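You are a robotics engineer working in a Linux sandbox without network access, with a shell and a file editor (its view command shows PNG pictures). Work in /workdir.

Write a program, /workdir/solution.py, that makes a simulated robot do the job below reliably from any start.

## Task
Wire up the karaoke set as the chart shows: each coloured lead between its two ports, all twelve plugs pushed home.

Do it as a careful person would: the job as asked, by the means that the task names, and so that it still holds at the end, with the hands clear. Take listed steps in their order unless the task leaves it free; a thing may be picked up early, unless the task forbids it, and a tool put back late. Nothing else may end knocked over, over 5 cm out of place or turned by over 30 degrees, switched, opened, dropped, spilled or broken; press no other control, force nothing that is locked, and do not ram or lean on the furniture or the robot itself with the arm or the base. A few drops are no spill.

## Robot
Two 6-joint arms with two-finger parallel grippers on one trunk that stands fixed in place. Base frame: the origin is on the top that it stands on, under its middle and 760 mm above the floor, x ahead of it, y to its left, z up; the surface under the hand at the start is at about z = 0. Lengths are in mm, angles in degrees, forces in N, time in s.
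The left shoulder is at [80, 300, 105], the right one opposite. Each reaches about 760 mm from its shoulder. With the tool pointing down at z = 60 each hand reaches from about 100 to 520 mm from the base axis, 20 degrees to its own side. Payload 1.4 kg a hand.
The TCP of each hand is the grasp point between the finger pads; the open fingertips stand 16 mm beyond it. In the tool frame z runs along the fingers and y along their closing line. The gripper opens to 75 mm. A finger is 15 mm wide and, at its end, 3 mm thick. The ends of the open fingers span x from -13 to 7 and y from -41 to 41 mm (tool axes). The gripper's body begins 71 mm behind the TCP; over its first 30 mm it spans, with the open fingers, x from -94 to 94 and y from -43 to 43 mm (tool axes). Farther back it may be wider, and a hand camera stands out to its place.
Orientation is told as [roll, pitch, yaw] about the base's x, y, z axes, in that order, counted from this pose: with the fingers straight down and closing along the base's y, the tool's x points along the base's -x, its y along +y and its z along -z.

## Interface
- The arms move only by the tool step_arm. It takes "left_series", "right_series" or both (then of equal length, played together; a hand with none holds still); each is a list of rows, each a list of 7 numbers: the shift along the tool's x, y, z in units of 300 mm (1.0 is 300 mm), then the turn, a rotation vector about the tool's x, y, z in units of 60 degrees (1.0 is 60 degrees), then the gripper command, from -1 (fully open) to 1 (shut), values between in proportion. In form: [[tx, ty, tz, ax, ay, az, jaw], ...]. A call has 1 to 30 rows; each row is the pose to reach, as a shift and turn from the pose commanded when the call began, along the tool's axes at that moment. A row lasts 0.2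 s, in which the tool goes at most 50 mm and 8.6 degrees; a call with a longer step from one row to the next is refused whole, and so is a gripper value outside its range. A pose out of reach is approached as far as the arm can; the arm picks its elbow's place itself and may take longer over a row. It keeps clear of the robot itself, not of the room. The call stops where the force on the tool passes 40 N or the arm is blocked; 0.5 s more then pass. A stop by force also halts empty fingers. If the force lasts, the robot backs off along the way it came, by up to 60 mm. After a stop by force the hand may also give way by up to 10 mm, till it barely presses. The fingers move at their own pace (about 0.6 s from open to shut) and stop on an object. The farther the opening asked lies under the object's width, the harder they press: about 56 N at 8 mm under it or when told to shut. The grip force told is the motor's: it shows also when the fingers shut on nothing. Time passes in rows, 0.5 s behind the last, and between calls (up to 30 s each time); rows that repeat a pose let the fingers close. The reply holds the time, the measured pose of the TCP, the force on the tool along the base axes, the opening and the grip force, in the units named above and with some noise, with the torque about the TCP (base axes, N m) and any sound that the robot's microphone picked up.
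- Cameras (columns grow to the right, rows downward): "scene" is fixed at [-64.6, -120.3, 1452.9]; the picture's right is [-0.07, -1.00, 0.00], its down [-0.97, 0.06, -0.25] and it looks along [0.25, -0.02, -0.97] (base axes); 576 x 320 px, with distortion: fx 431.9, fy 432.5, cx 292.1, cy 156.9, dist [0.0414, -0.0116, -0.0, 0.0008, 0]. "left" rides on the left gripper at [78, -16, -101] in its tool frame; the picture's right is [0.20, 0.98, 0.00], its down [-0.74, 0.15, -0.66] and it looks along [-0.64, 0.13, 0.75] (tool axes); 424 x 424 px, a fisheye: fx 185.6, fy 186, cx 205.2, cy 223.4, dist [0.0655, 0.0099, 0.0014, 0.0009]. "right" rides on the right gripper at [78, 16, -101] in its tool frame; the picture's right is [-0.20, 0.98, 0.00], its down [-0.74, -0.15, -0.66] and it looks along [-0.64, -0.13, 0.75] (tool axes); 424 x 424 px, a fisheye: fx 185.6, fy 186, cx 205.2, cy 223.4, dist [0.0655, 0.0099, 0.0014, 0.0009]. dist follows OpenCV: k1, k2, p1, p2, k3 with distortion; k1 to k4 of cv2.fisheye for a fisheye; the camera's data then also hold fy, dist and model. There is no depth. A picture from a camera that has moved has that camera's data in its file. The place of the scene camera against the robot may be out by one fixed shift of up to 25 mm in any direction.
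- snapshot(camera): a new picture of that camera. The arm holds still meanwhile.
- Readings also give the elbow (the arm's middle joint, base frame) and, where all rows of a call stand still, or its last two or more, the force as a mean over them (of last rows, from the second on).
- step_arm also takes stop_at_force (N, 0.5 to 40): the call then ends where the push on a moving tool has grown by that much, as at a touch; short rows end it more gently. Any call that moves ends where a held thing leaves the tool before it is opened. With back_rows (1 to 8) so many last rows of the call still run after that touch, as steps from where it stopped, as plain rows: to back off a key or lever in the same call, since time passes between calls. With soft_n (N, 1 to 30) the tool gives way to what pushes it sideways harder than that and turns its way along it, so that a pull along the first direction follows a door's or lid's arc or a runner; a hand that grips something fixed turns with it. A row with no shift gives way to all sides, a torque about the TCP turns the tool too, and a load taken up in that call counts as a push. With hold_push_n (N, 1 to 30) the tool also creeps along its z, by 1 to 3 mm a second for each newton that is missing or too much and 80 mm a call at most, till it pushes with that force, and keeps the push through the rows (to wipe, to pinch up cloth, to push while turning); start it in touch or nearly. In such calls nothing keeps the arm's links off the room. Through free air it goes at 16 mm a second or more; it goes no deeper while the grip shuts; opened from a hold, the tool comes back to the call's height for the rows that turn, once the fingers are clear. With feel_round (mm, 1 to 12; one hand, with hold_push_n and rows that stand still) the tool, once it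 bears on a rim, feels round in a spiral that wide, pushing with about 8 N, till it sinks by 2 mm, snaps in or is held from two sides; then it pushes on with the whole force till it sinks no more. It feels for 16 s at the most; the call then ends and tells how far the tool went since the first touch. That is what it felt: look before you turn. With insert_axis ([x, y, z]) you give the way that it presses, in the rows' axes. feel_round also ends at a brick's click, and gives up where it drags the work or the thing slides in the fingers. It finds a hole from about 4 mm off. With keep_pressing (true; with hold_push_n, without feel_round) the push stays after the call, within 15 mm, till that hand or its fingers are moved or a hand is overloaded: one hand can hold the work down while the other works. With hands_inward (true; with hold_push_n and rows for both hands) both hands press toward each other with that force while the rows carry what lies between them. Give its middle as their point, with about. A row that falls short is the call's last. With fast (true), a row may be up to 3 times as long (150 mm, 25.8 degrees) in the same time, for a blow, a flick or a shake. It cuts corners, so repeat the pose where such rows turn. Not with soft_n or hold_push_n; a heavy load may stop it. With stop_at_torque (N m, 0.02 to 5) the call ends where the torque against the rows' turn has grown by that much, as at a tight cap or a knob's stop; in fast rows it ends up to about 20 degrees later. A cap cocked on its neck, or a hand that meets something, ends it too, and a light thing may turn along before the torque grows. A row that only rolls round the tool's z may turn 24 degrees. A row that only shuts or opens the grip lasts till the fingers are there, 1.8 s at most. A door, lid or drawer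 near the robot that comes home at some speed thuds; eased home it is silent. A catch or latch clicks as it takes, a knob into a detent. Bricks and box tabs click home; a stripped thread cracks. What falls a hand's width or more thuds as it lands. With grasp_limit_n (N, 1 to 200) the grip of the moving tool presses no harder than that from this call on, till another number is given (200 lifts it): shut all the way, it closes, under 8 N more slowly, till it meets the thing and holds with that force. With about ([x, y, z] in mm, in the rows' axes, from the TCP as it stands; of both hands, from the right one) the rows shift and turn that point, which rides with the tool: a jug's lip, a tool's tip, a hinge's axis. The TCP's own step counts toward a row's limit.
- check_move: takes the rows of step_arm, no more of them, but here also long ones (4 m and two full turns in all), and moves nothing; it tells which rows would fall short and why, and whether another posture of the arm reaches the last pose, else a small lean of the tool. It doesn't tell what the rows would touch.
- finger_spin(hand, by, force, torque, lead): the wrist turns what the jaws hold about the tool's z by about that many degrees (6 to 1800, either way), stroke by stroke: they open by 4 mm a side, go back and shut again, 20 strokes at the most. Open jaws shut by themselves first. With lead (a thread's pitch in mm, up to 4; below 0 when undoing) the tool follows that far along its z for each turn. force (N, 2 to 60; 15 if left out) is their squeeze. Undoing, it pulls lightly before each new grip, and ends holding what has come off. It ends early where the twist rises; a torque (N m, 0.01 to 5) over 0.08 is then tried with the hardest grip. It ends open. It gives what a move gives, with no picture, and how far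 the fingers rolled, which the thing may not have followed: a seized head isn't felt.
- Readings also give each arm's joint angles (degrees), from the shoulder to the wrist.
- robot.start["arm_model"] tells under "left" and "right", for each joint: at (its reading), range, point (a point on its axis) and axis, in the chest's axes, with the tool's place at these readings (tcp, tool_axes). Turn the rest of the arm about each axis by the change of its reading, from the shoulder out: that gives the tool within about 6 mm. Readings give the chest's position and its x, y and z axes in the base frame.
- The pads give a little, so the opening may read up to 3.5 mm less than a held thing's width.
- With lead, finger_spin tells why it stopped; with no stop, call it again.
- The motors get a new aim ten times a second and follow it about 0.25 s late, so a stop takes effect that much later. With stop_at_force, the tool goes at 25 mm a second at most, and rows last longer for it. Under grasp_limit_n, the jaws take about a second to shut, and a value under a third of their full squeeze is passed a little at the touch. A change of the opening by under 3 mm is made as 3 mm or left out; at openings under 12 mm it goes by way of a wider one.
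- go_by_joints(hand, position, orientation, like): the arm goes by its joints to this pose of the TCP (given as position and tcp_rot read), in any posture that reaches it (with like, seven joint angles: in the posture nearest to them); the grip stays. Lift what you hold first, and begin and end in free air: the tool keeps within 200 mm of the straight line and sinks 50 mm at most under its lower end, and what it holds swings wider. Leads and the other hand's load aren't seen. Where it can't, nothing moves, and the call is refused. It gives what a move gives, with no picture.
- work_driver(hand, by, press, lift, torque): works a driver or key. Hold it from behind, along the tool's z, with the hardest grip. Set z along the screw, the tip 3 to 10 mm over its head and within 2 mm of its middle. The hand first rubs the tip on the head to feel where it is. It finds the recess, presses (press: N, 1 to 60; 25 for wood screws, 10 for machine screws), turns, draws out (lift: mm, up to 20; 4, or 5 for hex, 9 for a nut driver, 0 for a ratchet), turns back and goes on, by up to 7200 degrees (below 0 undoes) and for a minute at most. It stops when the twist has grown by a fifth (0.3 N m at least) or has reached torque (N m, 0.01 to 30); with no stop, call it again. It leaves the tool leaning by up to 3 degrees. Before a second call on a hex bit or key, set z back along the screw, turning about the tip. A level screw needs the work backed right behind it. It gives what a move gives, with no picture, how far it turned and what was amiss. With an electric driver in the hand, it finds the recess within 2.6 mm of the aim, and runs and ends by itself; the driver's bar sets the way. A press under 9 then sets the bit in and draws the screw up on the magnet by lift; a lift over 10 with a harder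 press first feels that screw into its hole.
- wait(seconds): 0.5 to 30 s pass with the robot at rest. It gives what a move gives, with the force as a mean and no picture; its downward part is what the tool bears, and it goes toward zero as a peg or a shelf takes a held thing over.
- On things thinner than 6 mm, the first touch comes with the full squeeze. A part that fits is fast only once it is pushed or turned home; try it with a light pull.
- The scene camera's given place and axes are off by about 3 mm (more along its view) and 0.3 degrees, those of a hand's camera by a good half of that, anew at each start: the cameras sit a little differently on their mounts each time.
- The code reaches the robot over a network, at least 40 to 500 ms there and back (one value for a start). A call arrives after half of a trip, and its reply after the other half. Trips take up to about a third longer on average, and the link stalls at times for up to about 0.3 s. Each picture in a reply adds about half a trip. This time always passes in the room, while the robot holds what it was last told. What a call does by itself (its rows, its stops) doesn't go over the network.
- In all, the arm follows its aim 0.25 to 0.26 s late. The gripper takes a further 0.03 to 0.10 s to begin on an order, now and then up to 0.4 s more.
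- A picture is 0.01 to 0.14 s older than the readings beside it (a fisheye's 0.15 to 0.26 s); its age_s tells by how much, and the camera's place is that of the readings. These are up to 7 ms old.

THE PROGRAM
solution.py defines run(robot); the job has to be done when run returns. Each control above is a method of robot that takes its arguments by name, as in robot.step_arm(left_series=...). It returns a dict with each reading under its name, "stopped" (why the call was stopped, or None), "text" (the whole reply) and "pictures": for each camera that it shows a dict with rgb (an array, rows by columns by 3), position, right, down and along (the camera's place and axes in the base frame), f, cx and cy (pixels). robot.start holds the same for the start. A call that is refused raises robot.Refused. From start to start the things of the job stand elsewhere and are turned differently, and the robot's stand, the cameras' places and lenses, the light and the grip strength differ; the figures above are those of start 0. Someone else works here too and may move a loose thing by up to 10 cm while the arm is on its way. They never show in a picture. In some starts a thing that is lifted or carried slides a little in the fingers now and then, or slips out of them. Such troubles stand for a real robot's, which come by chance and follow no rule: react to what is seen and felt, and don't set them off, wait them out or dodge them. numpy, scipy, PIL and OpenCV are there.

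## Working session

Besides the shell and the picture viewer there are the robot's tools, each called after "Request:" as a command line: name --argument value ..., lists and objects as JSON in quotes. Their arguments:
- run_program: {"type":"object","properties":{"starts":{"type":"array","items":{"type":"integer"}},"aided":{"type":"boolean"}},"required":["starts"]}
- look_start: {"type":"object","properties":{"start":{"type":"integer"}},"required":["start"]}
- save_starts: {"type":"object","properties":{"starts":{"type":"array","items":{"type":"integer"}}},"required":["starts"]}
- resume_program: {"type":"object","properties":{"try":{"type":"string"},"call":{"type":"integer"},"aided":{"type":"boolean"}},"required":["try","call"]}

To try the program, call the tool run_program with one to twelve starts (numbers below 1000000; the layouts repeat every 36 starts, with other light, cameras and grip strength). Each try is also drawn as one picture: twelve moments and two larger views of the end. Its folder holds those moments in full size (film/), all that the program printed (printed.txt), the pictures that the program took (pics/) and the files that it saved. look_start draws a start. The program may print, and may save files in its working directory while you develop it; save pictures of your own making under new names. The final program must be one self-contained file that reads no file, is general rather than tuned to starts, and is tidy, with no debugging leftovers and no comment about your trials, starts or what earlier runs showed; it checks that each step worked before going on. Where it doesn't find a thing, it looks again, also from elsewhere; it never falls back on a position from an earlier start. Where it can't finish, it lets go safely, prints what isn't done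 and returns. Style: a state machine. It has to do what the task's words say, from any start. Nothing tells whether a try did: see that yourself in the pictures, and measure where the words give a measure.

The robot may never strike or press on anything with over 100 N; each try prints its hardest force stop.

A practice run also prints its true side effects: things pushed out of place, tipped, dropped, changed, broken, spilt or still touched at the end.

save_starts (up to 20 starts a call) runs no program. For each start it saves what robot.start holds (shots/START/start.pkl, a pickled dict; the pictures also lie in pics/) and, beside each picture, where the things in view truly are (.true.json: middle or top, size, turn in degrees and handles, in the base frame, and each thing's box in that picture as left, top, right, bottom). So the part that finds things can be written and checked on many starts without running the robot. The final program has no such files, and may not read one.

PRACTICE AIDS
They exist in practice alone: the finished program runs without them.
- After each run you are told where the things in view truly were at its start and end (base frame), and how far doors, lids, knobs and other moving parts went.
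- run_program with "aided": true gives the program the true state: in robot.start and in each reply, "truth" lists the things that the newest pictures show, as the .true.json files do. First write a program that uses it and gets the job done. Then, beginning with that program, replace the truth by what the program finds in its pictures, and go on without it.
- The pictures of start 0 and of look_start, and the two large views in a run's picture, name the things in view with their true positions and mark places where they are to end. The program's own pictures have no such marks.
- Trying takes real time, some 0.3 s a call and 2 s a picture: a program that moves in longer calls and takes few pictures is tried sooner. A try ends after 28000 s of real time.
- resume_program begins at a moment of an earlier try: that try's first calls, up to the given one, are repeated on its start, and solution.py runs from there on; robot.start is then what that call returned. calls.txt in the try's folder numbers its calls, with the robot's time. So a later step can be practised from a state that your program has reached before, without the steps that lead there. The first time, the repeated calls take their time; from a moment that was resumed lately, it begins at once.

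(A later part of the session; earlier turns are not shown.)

Request:
run_program --starts '[19,2,4,5,6,8,9,11,12,13,14]'

```text
start 19: the program ran to its end; ended at 115 s after 39 calls; force stops 0; side effects: none; picture: runs/047_start19/film.png
truly, at the start (base frame, mm): blue lead middle [208.0, 409.0, 3.0]; blue plug middle [294.0, 180.0, 8.0], turned -98.0 degrees; blue plug middle [331.0, 619.0, 8.0], turned -94.0 degrees; yellow lead middle [201.0, 405.0, 4.0]; yellow plug middle [288.0, 227.0, 7.0], turned -91.0 degrees; yellow plug middle [288.0, 573.0, 8.0], turned -96.0 degrees; green lead middle [228.0, 423.0, 3.0]; green plug middle [272.0, 276.0, 8.0], turned -102.0 degrees; green plug middle [329.0, 540.0, 8.0], turned -102.0 degrees; purple lead middle [203.0, -115.0, 4.0]; purple plug middle [268.0, 20.0, 6.0], turned -89.0 degrees; purple plug middle [273.0, -250.0, 6.0], turned -91.0 degrees; red lead middle [201.0, -102.0, 4.0]; red plug middle [282.0, 75.0, 6.0], turned -89.0 degrees; red plug middle [282.0, -280.0, 6.0], turned -92.0 degrees; orange lead middle [125.0, -93.0, 3.0]
truly, at the end (base frame, mm): blue lead middle [208.0, 409.0, 3.0]; blue plug middle [294.0, 180.0, 8.0], turned -98.0 degrees; blue plug middle [331.0, 619.0, 8.0], turned -94.0 degrees; yellow lead middle [201.0, 405.0, 4.0]; yellow plug middle [288.0, 227.0, 7.0], turned -91.0 degrees; yellow plug middle [288.0, 573.0, 8.0], turned -96.0 degrees; green lead middle [228.0, 423.0, 3.0]; green plug middle [272.0, 276.0, 8.0], turned -102.0 degrees; green plug middle [329.0, 540.0, 8.0], turned -102.0 degrees; purple lead middle [203.0, -115.0, 4.0]; purple plug middle [273.0, -250.0, 6.0], turned -91.0 degrees; red lead middle [201.0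, -102.0, 4.0]; red plug middle [282.0, -280.0, 6.0], turned -92.0 degrees; orange lead middle [125.0, -93.0, 3.0]; orange plug middle [225.0, -315.0, 8.0], turned -91.0 degrees; brass candle cup middle [328.0, 750.0, 20.0], turned -90.0 degrees

start 2: the program ran to its end; ended at 108 s after 34 calls; force stops 0; side effects: none; picture: runs/047_start2/film.png
truly, at the start (base frame, mm): blue lead middle [201.0, 105.0, 4.0]; blue plug middle [292.0, -121.0, 8.0], turned -95.0 degrees; blue plug middle [302.0, 320.0, 8.0], turned -93.0 degrees; yellow lead middle [206.0, 108.0, 4.0]; yellow plug middle [293.0, -71.0, 8.0], turned -90.0 degrees; yellow plug middle [281.0, 276.0, 8.0], turned -97.0 degrees; green lead middle [204.0, 111.0, 4.0]; green plug middle [271.0, -21.0, 8.0], turned -89.0 degrees; green plug middle [288.0, 235.0, 8.0], turned -99.0 degrees; purple lead middle [184.0, -386.0, 4.0]; purple plug middle [261.0, -255.0, 6.0], turned -92.0 degrees; purple plug middle [240.0, -525.0, 6.0], turned -94.0 degrees; red lead middle [181.0, -400.0, 3.0]; red plug middle [262.0, -222.0, 6.0], turned -88.0 degrees; red plug middle [263.0, -577.0, 6.0], turned -90.0 degrees; orange lead middle [174.0, -410.0, 3.0]
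truly, at the end (base frame, mm): blue lead middle [201.0, 105.0, 4.0]; blue plug middle [292.0, -121.0, 8.0], turned -95.0 degrees; blue plug middle [302.0, 320.0, 8.0], turned -93.0 degrees; yellow lead middle [206.0, 108.0, 4.0]; yellow plug middle [293.0, -71.0, 8.0], turned -90.0 degrees; yellow plug middle [281.0, 276.0, 8.0], turned -97.0 degrees; green lead middle [204.0, 111.0, 4.0]; green plug middle [271.0, -21.0, 8.0], turned -89.0 degrees; green plug middle [288.0, 235.0, 8.0], turned -99.0 degrees; purple lead middle [184.0, -386.0, 4.0]; purple plug middle [261.0, -255.0, 6.0], turned -92.0 degrees; purple plug middle [240.0, -525.0, 6.0], turned -94.0 degrees; red lead middle [181.0, -400.0, 3.0]; red plug middle [262.0, -222.0, 6.0], turned -88.0 degrees; red plug middle [263.0, -577.0, 6.0], turned -90.0 degrees; orange lead middle [174.0, -410.0, 3.0]

start 4: the program ran to its end; ended at 106 s after 34 calls; force stops 0; side effects: none; picture: runs/047_start4/film.png
truly, at the start (base frame, mm): blue lead middle [197.0, 98.0, 3.0]; blue plug middle [298.0, -121.0, 8.0], turned -90.0 degrees; blue plug middle [295.0, 318.0, 8.0], turned -89.0 degrees; yellow lead middle [178.0, 123.0, 3.0]; yellow plug middle [230.0, -67.0, 8.0], turned -101.0 degrees; yellow plug middle [303.0, 280.0, 8.0], turned -100.0 degrees; green lead middle [176.0, 105.0, 6.0]; green plug middle [248.0, -29.0, 8.0], turned -90.0 degrees; green plug middle [252.0, 235.0, 8.0], turned -94.0 degrees; purple lead middle [206.0, -417.0, 2.0]; purple plug middle [266.0, -280.0, 6.0], turned -88.0 degrees; purple plug middle [277.0, -550.0, 6.0], turned -88.0 degrees; red lead middle [182.0, -402.0, 2.0]; red plug middle [263.0, -224.0, 6.0], turned -90.0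 degrees; red plug middle [263.0, -579.0, 6.0], turned -90.0 degrees; orange lead middle [160.0, -386.0, 3.0]
truly, at the end (base frame, mm): blue lead middle [197.0, 98.0, 3.0]; blue plug middle [298.0, -121.0, 8.0], turned -90.0 degrees; blue plug middle [295.0, 318.0, 8.0], turned -89.0 degrees; yellow lead middle [178.0, 123.0, 3.0]; yellow plug middle [230.0, -67.0, 8.0], turned -101.0 degrees; yellow plug middle [303.0, 280.0, 8.0], turned -100.0 degrees; green lead middle [176.0, 105.0, 6.0]; green plug middle [248.0, -29.0, 8.0], turned -90.0 degrees; green plug middle [252.0, 235.0, 8.0], turned -94.0 degrees; purple lead middle [206.0, -417.0, 2.0]; purple plug middle [266.0, -280.0, 6.0], turned -88.0 degrees; purple plug middle [277.0, -550.0, 6.0], turned -88.0 degrees; red lead middle [182.0, -402.0, 2.0]; red plug middle [263.0, -224.0, 6.0], turned -90.0 degrees; red plug middle [263.0, -579.0, 6.0], turned -90.0 degrees; orange lead middle [160.0, -386.0, 3.0]

start 5: the program ran to its end; ended at 98 s after 34 calls; force stops 0; side effects: none; picture: runs/047_start5/film.png
truly, at the start (base frame, mm): blue lead middle [144.0, 101.0, 3.0]; blue plug middle [238.0, -123.0, 8.0], turned -92.0 degrees; blue plug middle [257.0, 316.0, 8.0], turned -93.0 degrees; yellow lead middle [203.0, 110.0, 3.0]; yellow plug middle [275.0, -75.0, 8.0], turned -95.0 degrees; yellow plug middle [308.0, 279.0, 8.0], turned -95.0 degrees; green lead middle [216.0, 105.0, 3.0]; green plug middle [290.0, -30.0, 8.0], turned -90.0 degrees; green plug middle [290.0, 240.0, 8.0], turned -90.0 degrees; purple lead middle [175.0, -415.0, 2.0]; purple plug middle [225.0, -274.0, 6.0], turned -84.0 degrees; purple plug middle [255.0, -542.0, 6.0], turned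 -84.0 degrees; red lead middle [151.0, -401.0, 2.0]; red plug middle [247.0, -232.0, 6.0], turned -95.0 degrees; red plug middle [216.0, -585.0, 6.0], turned -95.0 degrees; orange lead middle [177.0, -422.0, 4.0]
truly, at the end (base frame, mm): blue lead middle [144.0, 101.0, 3.0]; blue plug middle [238.0, -123.0, 8.0], turned -92.0 degrees; blue plug middle [257.0, 316.0, 8.0], turned -93.0 degrees; yellow lead middle [203.0, 110.0, 3.0]; yellow plug middle [275.0, -75.0, 8.0], turned -95.0 degrees; yellow plug middle [308.0, 279.0, 8.0], turned -95.0 degrees; green lead middle [216.0, 105.0, 3.0]; green plug middle [290.0, -30.0, 8.0], turned -90.0 degrees; green plug middle [290.0, 240.0, 8.0], turned -90.0 degrees; purple lead middle [175.0, -415.0, 2.0]; purple plug middle [225.0, -274.0, 6.0], turned -84.0 degrees; purple plug middle [255.0, -542.0, 6.0], turned -84.0 degrees; red lead middle [151.0, -401.0, 2.0]; red plug middle [247.0, -232.0, 6.0], turned -95.0 degrees; red plug middle [216.0, -585.0, 6.0], turned -95.0 degrees; orange lead middle [177.0, -422.0, 4.0]

start 6: the program ran to its end; ended at 95 s after 34 calls; force stops 0; side effects: none; picture: runs/047_start6/film.png
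truly, at the start (base frame, mm): blue lead middle [183.0, 115.0, 3.0]; blue plug middle [283.0, -108.0, 8.0], turned -92.0 degrees; blue plug middle [296.0, 332.0, 8.0], turned -91.0 degrees; yellow lead middle [209.0, 115.0, 3.0]; yellow plug middle [286.0, -68.0, 8.0], turned -94.0 degrees; yellow plug middle [309.0, 286.0, 8.0], turned -94.0 degrees; green lead middle [184.0, 121.0, 6.0]; green plug middle [240.0, -13.0, 8.0], turned -91.0 degrees; green plug middle [282.0, 248.0, 8.0], turned -93.0 degrees; purple lead middle [209.0, -402.0, 2.0]; purple plug middle [281.0, -271.0, 6.0], turned -93.0 degrees; purple plug middle [267.0, -540.0, 6.0], turned -93.0 degrees; red lead middle [160.0, -395.0, 4.0]; red plug middle [252.0, -226.0, 6.0], turned -95.0 degrees; red plug middle [240.0, -566.0, 6.0], turned -87.0 degrees; orange lead middle [172.0, -411.0, 3.0]
truly, at the end (base frame, mm): blue lead middle [183.0, 115.0, 3.0]; blue plug middle [283.0, -108.0, 8.0], turned -92.0 degrees; blue plug middle [296.0, 332.0, 8.0], turned -91.0 degrees; yellow lead middle [209.0, 115.0, 3.0]; yellow plug middle [286.0, -68.0, 8.0], turned -94.0 degrees; yellow plug middle [309.0, 286.0, 8.0], turned -94.0 degrees; green lead middle [184.0, 121.0, 6.0]; green plug middle [240.0, -13.0, 8.0], turned -91.0 degrees; green plug middle [282.0, 248.0, 8.0], turned -93.0 degrees; purple lead middle [209.0, -402.0, 2.0]; purple plug middle [281.0, -271.0, 6.0], turned -93.0 degrees; purple plug middle [267.0, -540.0, 6.0], turned -93.0 degrees; red lead middle [160.0, -395.0, 4.0]; red plug middle [252.0, -226.0, 6.0], turned -95.0 degrees; red plug middle [240.0, -566.0, 6.0], turned -87.0 degrees; orange lead middle [172.0, -411.0, 3.0]

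start 8: the program ran to its end; ended at 103 s after 34 calls; force stops 0; side effects: none; picture: runs/047_start8/film.png
truly, at the start (base frame, mm): blue lead middle [208.0, 114.0, 3.0]; blue plug middle [288.0, -109.0, 8.0], turned -90.0 degrees; blue plug middle [324.0, 328.0, 8.0], turned -93.0 degrees; yellow lead middle [179.0, 100.0, 3.0]; yellow plug middle [309.0, -57.0, 7.0], turned -82.0 degrees; yellow plug middle [234.0, 287.0, 8.0], turned -82.0 degrees; green lead middle [244.0, 149.0, 3.0]; green plug middle [271.0, -3.0, 8.0], turned -108.0 degrees; green plug middle [356.0, 254.0, 8.0], turned -108.0 degrees; purple lead middle [211.0, -390.0, 2.0]; purple plug middle [278.0, -256.0, 6.0], turned -91.0 degrees; purple plug middle [275.0, -526.0, 6.0], turned -91.0 degrees; red lead middle [189.0, -399.0, 2.0]; red plug middle [256.0, -216.0, 6.0], turned -87.0 degrees; red plug middle [280.0, -570.0, 6.0], turned -86.0 degrees; orange lead middle [170.0, -392.0, 3.0]
truly, at the end (base frame, mm): blue lead middle [208.0, 114.0, 3.0]; blue plug middle [288.0, -109.0, 8.0], turned -90.0 degrees; blue plug middle [324.0, 328.0, 8.0], turned -93.0 degrees; yellow lead middle [179.0, 100.0, 3.0]; yellow plug middle [309.0, -57.0, 7.0], turned -82.0 degrees; yellow plug middle [234.0, 287.0, 8.0], turned -82.0 degrees; green lead middle [244.0, 149.0, 3.0]; green plug middle [271.0, -3.0, 8.0], turned -108.0 degrees; green plug middle [356.0, 254.0, 8.0], turned -108.0 degrees; purple lead middle [211.0, -390.0, 2.0]; purple plug middle [278.0, -256.0, 6.0], turned -91.0 degrees; purple plug middle [275.0, -526.0, 6.0], turned -91.0 degrees; red lead middle [189.0, -399.0, 2.0]; red plug middle [256.0, -216.0, 6.0], turned -87.0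 degrees; red plug middle [280.0, -570.0, 6.0], turned -86.0 degrees; orange lead middle [170.0, -392.0, 3.0]

start 9: the program ran to its end; ended at 109 s after 34 calls; force stops 0; side effects: none; picture: runs/047_start9/film.png
truly, at the start (base frame, mm): blue lead middle [181.0, 116.0, 3.0]; blue plug middle [262.0, -114.0, 8.0], turned -96.0 degrees; blue plug middle [306.0, 324.0, 8.0], turned -96.0 degrees; yellow lead middle [221.0, 111.0, 3.0]; yellow plug middle [286.0, -75.0, 8.0], turned -96.0 degrees; yellow plug middle [327.0, 277.0, 8.0], turned -97.0 degrees; green lead middle [206.0, 106.0, 5.0]; green plug middle [274.0, -28.0, 8.0], turned -91.0 degrees; green plug middle [291.0, 233.0, 8.0], turned -95.0 degrees; purple lead middle [219.0, -403.0, 2.0]; purple plug middle [298.0, -275.0, 6.0], turned -96.0 degrees; purple plug middle [271.0, -544.0, 6.0], turned -96.0 degrees; red lead middle [175.0, -397.0, 2.0]; red plug middle [256.0, -220.0, 6.0], turned -90.0 degrees; red plug middle [255.0, -575.0, 6.0], turned -90.0 degrees; orange lead middle [145.0, -393.0, 3.0]
truly, at the end (base frame, mm): blue lead middle [181.0, 116.0, 3.0]; blue plug middle [262.0, -114.0, 8.0], turned -96.0 degrees; blue plug middle [306.0, 324.0, 8.0], turned -96.0 degrees; yellow lead middle [221.0, 111.0, 3.0]; yellow plug middle [286.0, -75.0, 8.0], turned -96.0 degrees; yellow plug middle [327.0, 277.0, 8.0], turned -97.0 degrees; green lead middle [206.0, 106.0, 5.0]; green plug middle [274.0, -28.0, 8.0], turned -91.0 degrees; green plug middle [291.0, 233.0, 8.0], turned -95.0 degrees; purple lead middle [219.0, -403.0, 2.0]; purple plug middle [298.0, -275.0, 6.0], turned -96.0 degrees; purple plug middle [271.0, -544.0, 6.0], turned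 -96.0 degrees; red lead middle [175.0, -397.0, 2.0]; red plug middle [256.0, -220.0, 6.0], turned -90.0 degrees; red plug middle [255.0, -575.0, 6.0], turned -90.0 degrees; orange lead middle [145.0, -393.0, 3.0]

start 11: the program ran to its end; ended at 97 s after 34 calls; force stops 0; side effects: none; picture: runs/047_start11/film.png
truly, at the start (base frame, mm): blue lead middle [223.0, 58.0, 3.0]; blue plug middle [294.0, -165.0, 8.0], turned -95.0 degrees; blue plug middle [352.0, 271.0, 8.0], turned -94.0 degrees; yellow lead middle [211.0, 38.0, 6.0]; yellow plug middle [301.0, -131.0, 7.0], turned -85.0 degrees; yellow plug middle [292.0, 226.0, 8.0], turned -82.0 degrees; green lead middle [202.0, 28.0, 5.0]; green plug middle [288.0, -96.0, 7.0], turned -83.0 degrees; green plug middle [276.0, 150.0, 8.0], turned -98.0 degrees; purple lead middle [198.0, -460.0, 2.0]; purple plug middle [258.0, -322.0, 6.0], turned -88.0 degrees; purple plug middle [269.0, -592.0, 6.0], turned -88.0 degrees; red lead middle [190.0, -446.0, 2.0]; red plug middle [276.0, -270.0, 6.0], turned -92.0 degrees; red plug middle [266.0, -625.0, 6.0], turned -92.0 degrees; orange lead middle [120.0, -438.0, 3.0]
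truly, at the end (base frame, mm): blue lead middle [223.0, 58.0, 3.0]; blue plug middle [294.0, -165.0, 8.0], turned -95.0 degrees; blue plug middle [352.0, 271.0, 8.0], turned -94.0 degrees; yellow lead middle [211.0, 38.0, 6.0]; yellow plug middle [301.0, -131.0, 7.0], turned -85.0 degrees; yellow plug middle [292.0, 226.0, 8.0], turned -82.0 degrees; green lead middle [202.0, 28.0, 5.0]; green plug middle [288.0, -96.0, 7.0], turned -83.0 degrees; green plug middle [276.0, 150.0, 8.0], turned -98.0 degrees; purple lead middle [198.0, -460.0, 2.0]; purple plug middle [258.0, -322.0, 6.0], turned -88.0 degrees; purple plug middle [269.0, -592.0, 6.0], turned -88.0 degrees; red lead middle [190.0, -446.0, 2.0]; red plug middle [276.0, -270.0, 6.0], turned -92.0 degrees; red plug middle [266.0, -625.0, 6.0], turned -92.0 degrees; orange lead middle [120.0, -438.0, 3.0]

start 12: the program ran to its end; ended at 95 s after 34 calls; force stops 0; side effects: none; picture: runs/047_start12/film.png
truly, at the start (base frame, mm): blue lead middle [138.0, 109.0, 3.0]; blue plug middle [236.0, -113.0, 8.0], turned -91.0 degrees; blue plug middle [246.0, 326.0, 8.0], turned -91.0 degrees; yellow lead middle [186.0, 102.0, 3.0]; yellow plug middle [277.0, -74.0, 8.0], turned -89.0 degrees; yellow plug middle [272.0, 281.0, 8.0], turned -89.0 degrees; green lead middle [219.0, 106.0, 3.0]; green plug middle [295.0, -28.0, 8.0], turned -89.0 degrees; green plug middle [290.0, 242.0, 8.0], turned -89.0 degrees; purple lead middle [203.0, -409.0, 2.0]; purple plug middle [255.0, -269.0, 6.0], turned -84.0 degrees; purple plug middle [282.0, -537.0, 6.0], turned -84.0 degrees; red lead middle [154.0, -413.0, 2.0]; red plug middle [234.0, -235.0, 6.0], turned -90.0 degrees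; red plug middle [235.0, -590.0, 6.0], turned -90.0 degrees; orange lead middle [129.0, -411.0, 3.0]
truly, at the end (base frame, mm): blue lead middle [138.0, 109.0, 3.0]; blue plug middle [236.0, -113.0, 8.0], turned -91.0 degrees; blue plug middle [246.0, 326.0, 8.0], turned -91.0 degrees; yellow lead middle [186.0, 102.0, 3.0]; yellow plug middle [277.0, -74.0, 8.0], turned -89.0 degrees; yellow plug middle [272.0, 281.0, 8.0], turned -89.0 degrees; green lead middle [219.0, 106.0, 3.0]; green plug middle [295.0, -28.0, 8.0], turned -89.0 degrees; green plug middle [290.0, 242.0, 8.0], turned -89.0 degrees; purple lead middle [203.0, -409.0, 2.0]; purple plug middle [255.0, -269.0, 6.0], turned -84.0 degrees; purple plug middle [282.0, -537.0, 6.0], turned -84.0 degrees; red lead middle [154.0, -413.0, 2.0]; red plug middle [234.0, -235.0, 6.0], turned -90.0 degrees; red plug middle [235.0, -590.0, 6.0], turned -90.0 degrees; orange lead middle [129.0, -411.0, 3.0]

start 13: the program ran to its end; ended at 110 s after 34 calls; force stops 0; side effects: none; picture: runs/047_start13/film.png
truly, at the start (base frame, mm): blue lead middle [143.0, 106.0, 3.0]; blue plug middle [243.0, -116.0, 8.0], turned -91.0 degrees; blue plug middle [251.0, 324.0, 8.0], turned -91.0 degrees; yellow lead middle [193.0, 108.0, 3.0]; yellow plug middle [273.0, -73.0, 8.0], turned -93.0 degrees; yellow plug middle [290.0, 282.0, 8.0], turned -93.0 degrees; green lead middle [234.0, 114.0, 3.0]; green plug middle [299.0, -26.0, 8.0], turned -94.0 degrees; green plug middle [316.0, 244.0, 8.0], turned -94.0 degrees; purple lead middle [213.0, -382.0, 4.0]; purple plug middle [285.0, -257.0, 6.0], turned -97.0 degrees; purple plug middle [286.0, -501.0, 6.0], turned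 -78.0 degrees; red lead middle [206.0, -400.0, 3.0]; red plug middle [282.0, -225.0, 6.0], turned -91.0 degrees; red plug middle [281.0, -580.0, 6.0], turned -92.0 degrees; orange lead middle [185.0, -408.0, 3.0]
truly, at the end (base frame, mm): blue lead middle [143.0, 106.0, 3.0]; blue plug middle [243.0, -116.0, 8.0], turned -91.0 degrees; blue plug middle [251.0, 324.0, 8.0], turned -91.0 degrees; yellow lead middle [193.0, 108.0, 3.0]; yellow plug middle [273.0, -73.0, 8.0], turned -93.0 degrees; yellow plug middle [290.0, 282.0, 8.0], turned -93.0 degrees; green lead middle [234.0, 114.0, 3.0]; green plug middle [299.0, -26.0, 8.0], turned -94.0 degrees; green plug middle [316.0, 244.0, 8.0], turned -94.0 degrees; purple lead middle [213.0, -382.0, 4.0]; purple plug middle [285.0, -257.0, 6.0], turned -97.0 degrees; purple plug middle [286.0, -501.0, 6.0], turned -78.0 degrees; red lead middle [206.0, -400.0, 3.0]; red plug middle [282.0, -225.0, 6.0], turned -91.0 degrees; red plug middle [281.0, -580.0, 6.0], turned -92.0 degrees; orange lead middle [185.0, -408.0, 3.0]

start 14: the program ran to its end; ended at 104 s after 34 calls; force stops 0; side effects: none; picture: runs/047_start14/film.png
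truly, at the start (base frame, mm): blue lead middle [162.0, 113.0, 3.0]; blue plug middle [253.0, -113.0, 8.0], turned -93.0 degrees; blue plug middle [278.0, 327.0, 8.0], turned -93.0 degrees; yellow lead middle [204.0, 110.0, 3.0]; yellow plug middle [282.0, -72.0, 8.0], turned -93.0 degrees; yellow plug middle [302.0, 282.0, 8.0], turned -93.0 degrees; green lead middle [230.0, 117.0, 3.0]; green plug middle [275.0, -30.0, 8.0], turned -102.0 degrees; green plug middle [329.0, 234.0, 8.0], turned -102.0 degrees; purple lead middle [177.0, -403.0, 3.0]; purple plug middle [247.0, -270.0, 7.0], turned -91.0 degrees; purple plug middle [243.0, -535.0, 6.0], turned -88.0 degrees; red lead middle [191.0, -412.0, 3.0]; red plug middle [264.0, -231.0, 6.0], turned -87.0 degrees; red plug middle [250.0, -584.0, 6.0], turned -86.0 degrees; orange lead middle [162.0, -394.0, 3.0]
truly, at the end (base frame, mm): blue lead middle [162.0, 113.0, 3.0]; blue plug middle [253.0, -113.0, 8.0], turned -93.0 degrees; blue plug middle [278.0, 327.0, 8.0], turned -93.0 degrees; yellow lead middle [204.0, 110.0, 3.0]; yellow plug middle [282.0, -72.0, 8.0], turned -93.0 degrees; yellow plug middle [302.0, 282.0, 8.0], turned -93.0 degrees; green lead middle [230.0, 117.0, 3.0]; green plug middle [275.0, -30.0, 8.0], turned -102.0 degrees; green plug middle [329.0, 234.0, 8.0], turned -102.0 degrees; purple lead middle [177.0, -403.0, 3.0]; purple plug middle [247.0, -270.0, 7.0], turned -91.0 degrees; purple plug middle [243.0, -535.0, 6.0], turned -88.0 degrees; red lead middle [191.0, -412.0, 3.0]; red plug middle [264.0, -231.0, 6.0], turned -87.0 degrees; red plug middle [250.0, -584.0, 6.0], turned -86.0 degrees; orange lead middle [162.0, -394.0, 3.0]
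```

Request:
run_program --starts '[15,21,23,24,27,28,31,32,33,34,35]'

```text
start 15: the program ran to its end; ended at 93 s after 34 calls; force stops 0; side effects: none; picture: runs/048_start15/film.png
truly, at the start (base frame, mm): blue lead middle [157.0, 116.0, 3.0]; blue plug middle [232.0, -114.0, 8.0], turned -97.0 degrees; blue plug middle [286.0, 323.0, 8.0], turned -97.0 degrees; yellow lead middle [141.0, 99.0, 4.0]; yellow plug middle [243.0, -75.0, 8.0], turned -88.0 degrees; yellow plug middle [216.0, 279.0, 8.0], turned -88.0 degrees; green lead middle [238.0, 146.0, 3.0]; green plug middle [301.0, 5.0, 8.0], turned -95.0 degrees; green plug middle [323.0, 274.0, 8.0], turned -95.0 degrees; purple lead middle [200.0, -419.0, 2.0]; purple plug middle [259.0, -280.0, 6.0], turned -87.0 degrees; purple plug middle [273.0, -550.0, 6.0], turned -87.0 degrees; red lead middle [170.0, -414.0, 3.0]; red plug middle [225.0, -240.0, 6.0], turned -92.0 degrees; red plug middle [271.0, -585.0, 6.0], turned -86.0 degrees; orange lead middle [135.0, -391.0, 3.0]
truly, at the end (base frame, mm): blue lead middle [157.0, 116.0, 3.0]; blue plug middle [232.0, -114.0, 8.0], turned -97.0 degrees; blue plug middle [286.0, 323.0, 8.0], turned -97.0 degrees; yellow lead middle [141.0, 99.0, 4.0]; yellow plug middle [243.0, -75.0, 8.0], turned -88.0 degrees; yellow plug middle [216.0, 279.0, 8.0], turned -88.0 degrees; green lead middle [238.0, 146.0, 3.0]; green plug middle [301.0, 5.0, 8.0], turned -95.0 degrees; green plug middle [323.0, 274.0, 8.0], turned -95.0 degrees; purple lead middle [200.0, -419.0, 2.0]; purple plug middle [259.0, -280.0, 6.0], turned -87.0 degrees; purple plug middle [273.0, -550.0, 6.0], turned -87.0 degrees; red lead middle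 [170.0, -414.0, 3.0]; red plug middle [225.0, -240.0, 6.0], turned -92.0 degrees; red plug middle [271.0, -585.0, 6.0], turned -86.0 degrees; orange lead middle [135.0, -391.0, 3.0]

start 21: the program ran to its end; ended at 95 s after 34 calls; force stops 0; side effects: none; picture: runs/048_start21/film.png
truly, at the start (base frame, mm): blue lead middle [154.0, 113.0, 3.0]; blue plug middle [242.0, -114.0, 8.0], turned -94.0 degrees; blue plug middle [271.0, 325.0, 8.0], turned -94.0 degrees; yellow lead middle [202.0, 103.0, 3.0]; yellow plug middle [290.0, -75.0, 8.0], turned -90.0 degrees; yellow plug middle [290.0, 280.0, 8.0], turned -90.0 degrees; green lead middle [226.0, 109.0, 3.0]; green plug middle [306.0, -23.0, 8.0], turned -87.0 degrees; green plug middle [294.0, 247.0, 8.0], turned -87.0 degrees; purple lead middle [185.0, -400.0, 5.0]; purple plug middle [266.0, -260.0, 6.0], turned -83.0 degrees; purple plug middle [233.0, -527.0, 7.0], turned -82.0 degrees; red lead middle [183.0, -398.0, 2.0]; red plug middle [260.0, -220.0, 6.0], turned -88.0 degrees; red plug middle [269.0, -574.0, 6.0], turned -90.0 degrees; orange lead middle [138.0, -404.0, 3.0]
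truly, at the end (base frame, mm): blue lead middle [154.0, 113.0, 3.0]; blue plug middle [242.0, -114.0, 8.0], turned -94.0 degrees; blue plug middle [271.0, 325.0, 8.0], turned -94.0 degrees; yellow lead middle [202.0, 103.0, 3.0]; yellow plug middle [290.0, -75.0, 8.0], turned -90.0 degrees; yellow plug middle [290.0, 280.0, 8.0], turned -90.0 degrees; green lead middle [226.0, 109.0, 3.0]; green plug middle [306.0, -23.0, 8.0], turned -87.0 degrees; green plug middle [294.0, 247.0, 8.0], turned -87.0 degrees; purple lead middle [185.0, -400.0, 5.0]; purple plug middle [266.0, -260.0, 6.0], turned -83.0 degrees; purple plug middle [233.0, -527.0, 7.0], turned -82.0 degrees; red lead middle [183.0, -398.0, 2.0]; red plug middle [260.0, -220.0, 6.0], turned -88.0 degrees; red plug middle [269.0, -574.0, 6.0], turned -90.0 degrees; orange lead middle [138.0, -404.0, 3.0]

start 23: the program ran to its end; ended at 105 s after 34 calls; force stops 0; side effects: none; picture: runs/048_start23/film.png
truly, at the start (base frame, mm): blue lead middle [183.0, 114.0, 3.0]; blue plug middle [284.0, -107.0, 8.0], turned -91.0 degrees; blue plug middle [290.0, 333.0, 8.0], turned -91.0 degrees; yellow lead middle [209.0, 101.0, 3.0]; yellow plug middle [299.0, -74.0, 8.0], turned -89.0 degrees; yellow plug middle [285.0, 280.0, 8.0], turned -89.0 degrees; green lead middle [202.0, 116.0, 4.0]; green plug middle [252.0, -27.0, 8.0], turned -99.0 degrees; green plug middle [303.0, 233.0, 7.0], turned -101.0 degrees; purple lead middle [187.0, -399.0, 2.0]; purple plug middle [245.0, -260.0, 6.0], turned -87.0 degrees; purple plug middle [261.0, -530.0, 6.0], turned -87.0 degrees; red lead middle [149.0, -393.0, 2.0]; red plug middle [242.0, -221.0, 6.0], turned -94.0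 degrees; red plug middle [216.0, -575.0, 6.0], turned -94.0 degrees; orange lead middle [126.0, -378.0, 3.0]
truly, at the end (base frame, mm): blue lead middle [183.0, 114.0, 3.0]; blue plug middle [284.0, -107.0, 8.0], turned -91.0 degrees; blue plug middle [290.0, 333.0, 8.0], turned -91.0 degrees; yellow lead middle [209.0, 101.0, 3.0]; yellow plug middle [299.0, -74.0, 8.0], turned -89.0 degrees; yellow plug middle [285.0, 280.0, 8.0], turned -89.0 degrees; green lead middle [202.0, 116.0, 4.0]; green plug middle [252.0, -27.0, 8.0], turned -99.0 degrees; green plug middle [303.0, 233.0, 7.0], turned -101.0 degrees; purple lead middle [187.0, -399.0, 2.0]; purple plug middle [245.0, -260.0, 6.0], turned -87.0 degrees; purple plug middle [261.0, -530.0, 6.0], turned -87.0 degrees; red lead middle [149.0, -393.0, 2.0]; red plug middle [242.0, -221.0, 6.0], turned -94.0 degrees; red plug middle [216.0, -575.0, 6.0], turned -94.0 degrees; orange lead middle [126.0, -378.0, 3.0]

start 24: the program ran to its end; ended at 92 s after 34 calls; force stops 0; side effects: none; picture: runs/048_start24/film.png
truly, at the start (base frame, mm): blue lead middle [128.0, 65.0, 3.0]; blue plug middle [218.0, -160.0, 8.0], turned -93.0 degrees; blue plug middle [244.0, 279.0, 8.0], turned -93.0 degrees; yellow lead middle [191.0, 50.0, 3.0]; yellow plug middle [288.0, -123.0, 8.0], turned -87.0 degrees; yellow plug middle [269.0, 232.0, 8.0], turned -87.0 degrees; green lead middle [230.0, 48.0, 3.0]; green plug middle [300.0, -90.0, 8.0], turned -92.0 degrees; green plug middle [308.0, 180.0, 8.0], turned -92.0 degrees; purple lead middle [180.0, -449.0, 2.0]; purple plug middle [237.0, -310.0, 6.0], turned -85.0 degrees; purple plug middle [253.0, -580.0, 6.0], turned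 -86.0 degrees; red lead middle [160.0, -443.0, 2.0]; red plug middle [263.0, -278.0, 6.0], turned -95.0 degrees; red plug middle [230.0, -630.0, 6.0], turned -101.0 degrees; orange lead middle [122.0, -449.0, 3.0]
truly, at the end (base frame, mm): blue lead middle [128.0, 65.0, 3.0]; blue plug middle [218.0, -160.0, 8.0], turned -93.0 degrees; blue plug middle [244.0, 279.0, 8.0], turned -93.0 degrees; yellow lead middle [191.0, 50.0, 3.0]; yellow plug middle [288.0, -123.0, 8.0], turned -87.0 degrees; yellow plug middle [269.0, 232.0, 8.0], turned -87.0 degrees; green lead middle [230.0, 48.0, 3.0]; green plug middle [300.0, -90.0, 8.0], turned -92.0 degrees; green plug middle [308.0, 180.0, 8.0], turned -92.0 degrees; purple lead middle [180.0, -449.0, 2.0]; purple plug middle [237.0, -310.0, 6.0], turned -85.0 degrees; purple plug middle [253.0, -580.0, 6.0], turned -86.0 degrees; red lead middle [160.0, -443.0, 2.0]; red plug middle [263.0, -278.0, 6.0], turned -95.0 degrees; red plug middle [230.0, -630.0, 6.0], turned -101.0 degrees; orange lead middle [122.0, -449.0, 3.0]

start 27: the program ran to its end; ended at 97 s after 34 calls; force stops 0; side effects: none; picture: runs/048_start27/film.png
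truly, at the start (base frame, mm): blue lead middle [191.0, 100.0, 3.0]; blue plug middle [281.0, -124.0, 8.0], turned -93.0 degrees; blue plug middle [302.0, 315.0, 8.0], turned -92.0 degrees; yellow lead middle [225.0, 109.0, 3.0]; yellow plug middle [296.0, -76.0, 8.0], turned -95.0 degrees; yellow plug middle [329.0, 278.0, 8.0], turned -95.0 degrees; green lead middle [196.0, 101.0, 4.0]; green plug middle [272.0, -31.0, 8.0], turned -89.0 degrees; green plug middle [272.0, 228.0, 8.0], turned -95.0 degrees; purple lead middle [210.0, -407.0, 4.0]; purple plug middle [285.0, -280.0, 6.0], turned -95.0 degrees; purple plug middle [277.0, -533.0, 6.0], turned -85.0 degrees; red lead middle [203.0, -402.0, 3.0]; red plug middle [282.0, -225.0, 6.0], turned -89.0 degrees; red plug middle [280.0, -580.0, 6.0], turned -91.0 degrees; orange lead middle [148.0, -384.0, 3.0]
truly, at the end (base frame, mm): blue lead middle [191.0, 100.0, 3.0]; blue plug middle [281.0, -124.0, 8.0], turned -93.0 degrees; blue plug middle [302.0, 315.0, 8.0], turned -92.0 degrees; yellow lead middle [225.0, 109.0, 3.0]; yellow plug middle [296.0, -76.0, 8.0], turned -95.0 degrees; yellow plug middle [329.0, 278.0, 8.0], turned -95.0 degrees; green lead middle [196.0, 101.0, 4.0]; green plug middle [272.0, -31.0, 8.0], turned -89.0 degrees; green plug middle [272.0, 228.0, 8.0], turned -95.0 degrees; purple lead middle [210.0, -407.0, 4.0]; purple plug middle [285.0, -280.0, 6.0], turned -95.0 degrees; purple plug middle [277.0, -533.0, 6.0], turned -85.0 degrees; red lead middle [203.0, -402.0, 3.0]; red plug middle [282.0, -225.0, 6.0], turned -89.0 degrees; red plug middle [280.0, -580.0, 6.0], turned -91.0 degrees; orange lead middle [148.0, -384.0, 3.0]

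start 28: the program ran to its end; ended at 102 s after 34 calls; force stops 0; side effects: none; picture: runs/048_start28/film.png
truly, at the start (base frame, mm): blue lead middle [171.0, 97.0, 3.0]; blue plug middle [275.0, -125.0, 8.0], turned -92.0 degrees; blue plug middle [285.0, 315.0, 8.0], turned -89.0 degrees; yellow lead middle [192.0, 109.0, 3.0]; yellow plug middle [267.0, -74.0, 8.0], turned -93.0 degrees; yellow plug middle [289.0, 281.0, 8.0], turned -93.0 degrees; green lead middle [183.0, 118.0, 4.0]; green plug middle [256.0, -24.0, 7.0], turned -96.0 degrees; green plug middle [258.0, 246.0, 8.0], turned -95.0 degrees; purple lead middle [197.0, -406.0, 2.0]; purple plug middle [253.0, -267.0, 6.0], turned -86.0 degrees; purple plug middle [272.0, -536.0, 6.0], turned -86.0 degrees; red lead middle [164.0, -398.0, 4.0]; red plug middle [238.0, -219.0, 6.0], turned -89.0 degrees; red plug middle [251.0, -571.0, 6.0], turned -88.0 degrees; orange lead middle [167.0, -403.0, 3.0]
truly, at the end (base frame, mm): blue lead middle [171.0, 97.0, 3.0]; blue plug middle [275.0, -125.0, 8.0], turned -92.0 degrees; blue plug middle [285.0, 315.0, 8.0], turned -89.0 degrees; yellow lead middle [192.0, 109.0, 3.0]; yellow plug middle [267.0, -74.0, 8.0], turned -93.0 degrees; yellow plug middle [289.0, 281.0, 8.0], turned -93.0 degrees; green lead middle [183.0, 118.0, 4.0]; green plug middle [256.0, -24.0, 7.0], turned -96.0 degrees; green plug middle [258.0, 246.0, 8.0], turned -95.0 degrees; purple lead middle [197.0, -406.0, 2.0]; purple plug middle [253.0, -267.0, 6.0], turned -86.0 degrees; purple plug middle [272.0, -536.0, 6.0], turned -86.0 degrees; red lead middle [164.0, -398.0, 4.0]; red plug middle [238.0, -219.0, 6.0], turned -89.0 degrees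; red plug middle [251.0, -571.0, 6.0], turned -88.0 degrees; orange lead middle [167.0, -403.0, 3.0]

start 31: the program ran to its end; ended at 101 s after 34 calls; force stops 0; side effects: none; picture: runs/048_start31/film.png
truly, at the start (base frame, mm): blue lead middle [163.0, 116.0, 3.0]; blue plug middle [261.0, -106.0, 8.0], turned -91.0 degrees; blue plug middle [271.0, 334.0, 8.0], turned -91.0 degrees; yellow lead middle [195.0, 115.0, 3.0]; yellow plug middle [278.0, -65.0, 8.0], turned -92.0 degrees; yellow plug middle [289.0, 289.0, 8.0], turned -92.0 degrees; green lead middle [210.0, 109.0, 3.0]; green plug middle [290.0, -23.0, 8.0], turned -87.0 degrees; green plug middle [278.0, 247.0, 8.0], turned -87.0 degrees; purple lead middle [202.0, -416.0, 2.0]; purple plug middle [257.0, -276.0, 6.0], turned -85.0 degrees; purple plug middle [279.0, -545.0, 6.0], turned -85.0 degrees; red lead middle [179.0, -398.0, 2.0]; red plug middle [261.0, -221.0, 6.0], turned -90.0 degrees; red plug middle [259.0, -576.0, 6.0], turned -90.0 degrees; orange lead middle [158.0, -389.0, 3.0]
truly, at the end (base frame, mm): blue lead middle [163.0, 116.0, 3.0]; blue plug middle [261.0, -106.0, 8.0], turned -91.0 degrees; blue plug middle [271.0, 334.0, 8.0], turned -91.0 degrees; yellow lead middle [195.0, 115.0, 3.0]; yellow plug middle [278.0, -65.0, 8.0], turned -92.0 degrees; yellow plug middle [289.0, 289.0, 8.0], turned -92.0 degrees; green lead middle [210.0, 109.0, 3.0]; green plug middle [290.0, -23.0, 8.0], turned -87.0 degrees; green plug middle [278.0, 247.0, 8.0], turned -87.0 degrees; purple lead middle [202.0, -416.0, 2.0]; purple plug middle [257.0, -276.0, 6.0], turned -85.0 degrees; purple plug middle [279.0, -545.0, 6.0], turned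 -85.0 degrees; red lead middle [179.0, -398.0, 2.0]; red plug middle [261.0, -221.0, 6.0], turned -90.0 degrees; red plug middle [259.0, -576.0, 6.0], turned -90.0 degrees; orange lead middle [158.0, -389.0, 3.0]

start 32: the program ran to its end; ended at 109 s after 34 calls; force stops 0; side effects: none; picture: runs/048_start32/film.png
truly, at the start (base frame, mm): blue lead middle [169.0, 88.0, 3.0]; blue plug middle [282.0, -127.0, 8.0], turned -89.0 degrees; blue plug middle [264.0, 312.0, 8.0], turned -88.0 degrees; yellow lead middle [149.0, 89.0, 4.0]; yellow plug middle [249.0, -81.0, 8.0], turned -85.0 degrees; yellow plug middle [224.0, 273.0, 8.0], turned -85.0 degrees; green lead middle [214.0, 102.0, 3.0]; green plug middle [287.0, -33.0, 8.0], turned -90.0 degrees; green plug middle [288.0, 237.0, 8.0], turned -90.0 degrees; purple lead middle [214.0, -387.0, 2.0]; purple plug middle [288.0, -256.0, 6.0], turned -93.0 degrees; purple plug middle [272.0, -526.0, 6.0], turned -93.0 degrees; red lead middle [201.0, -404.0, 2.0]; red plug middle [282.0, -227.0, 6.0], turned -90.0 degrees; red plug middle [282.0, -582.0, 6.0], turned -90.0 degrees; orange lead middle [162.0, -418.0, 3.0]
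truly, at the end (base frame, mm): blue lead middle [169.0, 88.0, 3.0]; blue plug middle [282.0, -127.0, 8.0], turned -89.0 degrees; blue plug middle [264.0, 312.0, 8.0], turned -88.0 degrees; yellow lead middle [149.0, 89.0, 4.0]; yellow plug middle [249.0, -81.0, 8.0], turned -85.0 degrees; yellow plug middle [224.0, 273.0, 8.0], turned -85.0 degrees; green lead middle [214.0, 102.0, 3.0]; green plug middle [287.0, -33.0, 8.0], turned -90.0 degrees; green plug middle [288.0, 237.0, 8.0], turned -90.0 degrees; purple lead middle [214.0, -387.0, 2.0]; purple plug middle [288.0, -256.0, 6.0], turned -93.0 degrees; purple plug middle [272.0, -526.0, 6.0], turned -93.0 degrees; red lead middle [201.0, -404.0, 2.0]; red plug middle [282.0, -227.0, 6.0], turned -90.0 degrees; red plug middle [282.0, -582.0, 6.0], turned -90.0 degrees; orange lead middle [162.0, -418.0, 3.0]

start 33: the program ran to its end; ended at 103 s after 34 calls; force stops 0; side effects: none; picture: runs/048_start33/film.png
truly, at the start (base frame, mm): blue lead middle [173.0, 108.0, 3.0]; blue plug middle [279.0, -111.0, 8.0], turned -89.0 degrees; blue plug middle [274.0, 329.0, 8.0], turned -89.0 degrees; yellow lead middle [199.0, 105.0, 3.0]; yellow plug middle [293.0, -71.0, 8.0], turned -89.0 degrees; yellow plug middle [284.0, 284.0, 8.0], turned -89.0 degrees; green lead middle [209.0, 100.0, 3.0]; green plug middle [294.0, -27.0, 8.0], turned -84.0 degrees; green plug middle [269.0, 242.0, 8.0], turned -85.0 degrees; purple lead middle [195.0, -396.0, 2.0]; purple plug middle [256.0, -259.0, 6.0], turned -88.0 degrees; purple plug middle [265.0, -529.0, 6.0], turned -88.0 degrees; red lead middle [189.0, -403.0, 2.0]; red plug middle [269.0, -225.0, 6.0], turned -90.0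 degrees; red plug middle [270.0, -580.0, 6.0], turned -90.0 degrees; orange lead middle [152.0, -396.0, 3.0]
truly, at the end (base frame, mm): blue lead middle [173.0, 108.0, 3.0]; blue plug middle [279.0, -111.0, 8.0], turned -89.0 degrees; blue plug middle [274.0, 329.0, 8.0], turned -89.0 degrees; yellow lead middle [199.0, 105.0, 3.0]; yellow plug middle [293.0, -71.0, 8.0], turned -89.0 degrees; yellow plug middle [284.0, 284.0, 8.0], turned -89.0 degrees; green lead middle [209.0, 100.0, 3.0]; green plug middle [294.0, -27.0, 8.0], turned -84.0 degrees; green plug middle [269.0, 242.0, 8.0], turned -85.0 degrees; purple lead middle [195.0, -396.0, 2.0]; purple plug middle [256.0, -259.0, 6.0], turned -88.0 degrees; purple plug middle [265.0, -529.0, 6.0], turned -88.0 degrees; red lead middle [189.0, -403.0, 2.0]; red plug middle [269.0, -225.0, 6.0], turned -90.0 degrees; red plug middle [270.0, -580.0, 6.0], turned -90.0 degrees; orange lead middle [152.0, -396.0, 3.0]

start 34: the program ran to its end; ended at 90 s after 34 calls; force stops 0; side effects: none; picture: runs/048_start34/film.png
truly, at the start (base frame, mm): blue lead middle [158.0, 105.0, 3.0]; blue plug middle [256.0, -118.0, 8.0], turned -91.0 degrees; blue plug middle [267.0, 322.0, 8.0], turned -91.0 degrees; yellow lead middle [200.0, 104.0, 3.0]; yellow plug middle [293.0, -71.0, 8.0], turned -88.0 degrees; yellow plug middle [283.0, 284.0, 8.0], turned -88.0 degrees; green lead middle [214.0, 103.0, 3.0]; green plug middle [286.0, -33.0, 8.0], turned -91.0 degrees; green plug middle [289.0, 237.0, 8.0], turned -91.0 degrees; purple lead middle [162.0, -395.0, 7.0]; purple plug middle [235.0, -263.0, 7.0], turned -92.0 degrees; purple plug middle [223.0, -527.0, 8.0],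 turned -87.0 degrees; red lead middle [169.0, -420.0, 3.0]; red plug middle [224.0, -230.0, 6.0], turned -78.0 degrees; red plug middle [279.0, -582.0, 6.0], turned -82.0 degrees; orange lead middle [193.0, -405.0, 3.0]
truly, at the end (base frame, mm): blue lead middle [158.0, 105.0, 3.0]; blue plug middle [256.0, -118.0, 8.0], turned -91.0 degrees; blue plug middle [267.0, 322.0, 8.0], turned -91.0 degrees; yellow lead middle [200.0, 104.0, 3.0]; yellow plug middle [293.0, -71.0, 8.0], turned -88.0 degrees; yellow plug middle [283.0, 284.0, 8.0], turned -88.0 degrees; green lead middle [214.0, 103.0, 3.0]; green plug middle [286.0, -33.0, 8.0], turned -91.0 degrees; green plug middle [289.0, 237.0, 8.0], turned -91.0 degrees; purple lead middle [162.0, -395.0, 7.0]; purple plug middle [235.0, -263.0, 7.0], turned -92.0 degrees; purple plug middle [223.0, -527.0, 8.0], turned -87.0 degrees; red lead middle [169.0, -420.0, 3.0]; red plug middle [224.0, -230.0, 6.0], turned -78.0 degrees; red plug middle [279.0, -582.0, 6.0], turned -82.0 degrees; orange lead middle [193.0, -405.0, 3.0]

start 35: the program ran to its end; ended at 94 s after 34 calls; force stops 0; side effects: none; picture: runs/048_start35/film.png
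truly, at the start (base frame, mm): blue lead middle [140.0, 65.0, 3.0]; blue plug middle [215.0, -166.0, 8.0], turned -97.0 degrees; blue plug middle [269.0, 270.0, 8.0], turned -97.0 degrees; yellow lead middle [187.0, 54.0, 3.0]; yellow plug middle [273.0, -125.0, 8.0], turned -91.0 degrees; yellow plug middle [278.0, 230.0, 8.0], turned -91.0 degrees; green lead middle [226.0, 63.0, 3.0]; green plug middle [278.0, -82.0, 8.0], turned -99.0 degrees; green plug middle [320.0, 185.0, 8.0], turned -99.0 degrees; purple lead middle [175.0, -461.0, 4.0]; purple plug middle [223.0, -314.0, 6.0], turned -77.0 degrees; purple plug middle [259.0, -580.0, 6.0], turned -77.0 degrees; red lead middle [199.0, -434.0, 2.0]; red plug middle [279.0, -259.0, 6.0], turned -91.0 degrees; red plug middle [263.0, -613.0, 6.0], turned -91.0 degrees; orange lead middle [138.0, -451.0, 3.0]
truly, at the end (base frame, mm): blue lead middle [140.0, 65.0, 3.0]; blue plug middle [215.0, -166.0, 8.0], turned -97.0 degrees; blue plug middle [269.0, 270.0, 8.0], turned -97.0 degrees; yellow lead middle [187.0, 54.0, 3.0]; yellow plug middle [273.0, -125.0, 8.0], turned -91.0 degrees; yellow plug middle [278.0, 230.0, 8.0], turned -91.0 degrees; green lead middle [226.0, 63.0, 3.0]; green plug middle [278.0, -82.0, 8.0], turned -99.0 degrees; green plug middle [320.0, 185.0, 8.0], turned -99.0 degrees; purple lead middle [175.0, -461.0, 4.0]; purple plug middle [223.0, -314.0, 6.0], turned -77.0 degrees; purple plug middle [259.0, -580.0, 6.0], turned -77.0 degrees; red lead middle [199.0, -434.0, 2.0]; red plug middle [279.0, -259.0, 6.0], turned -91.0 degrees; red plug middle [263.0, -613.0, 6.0], turned -91.0 degrees; orange lead middle [138.0, -451.0, 3.0]
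```

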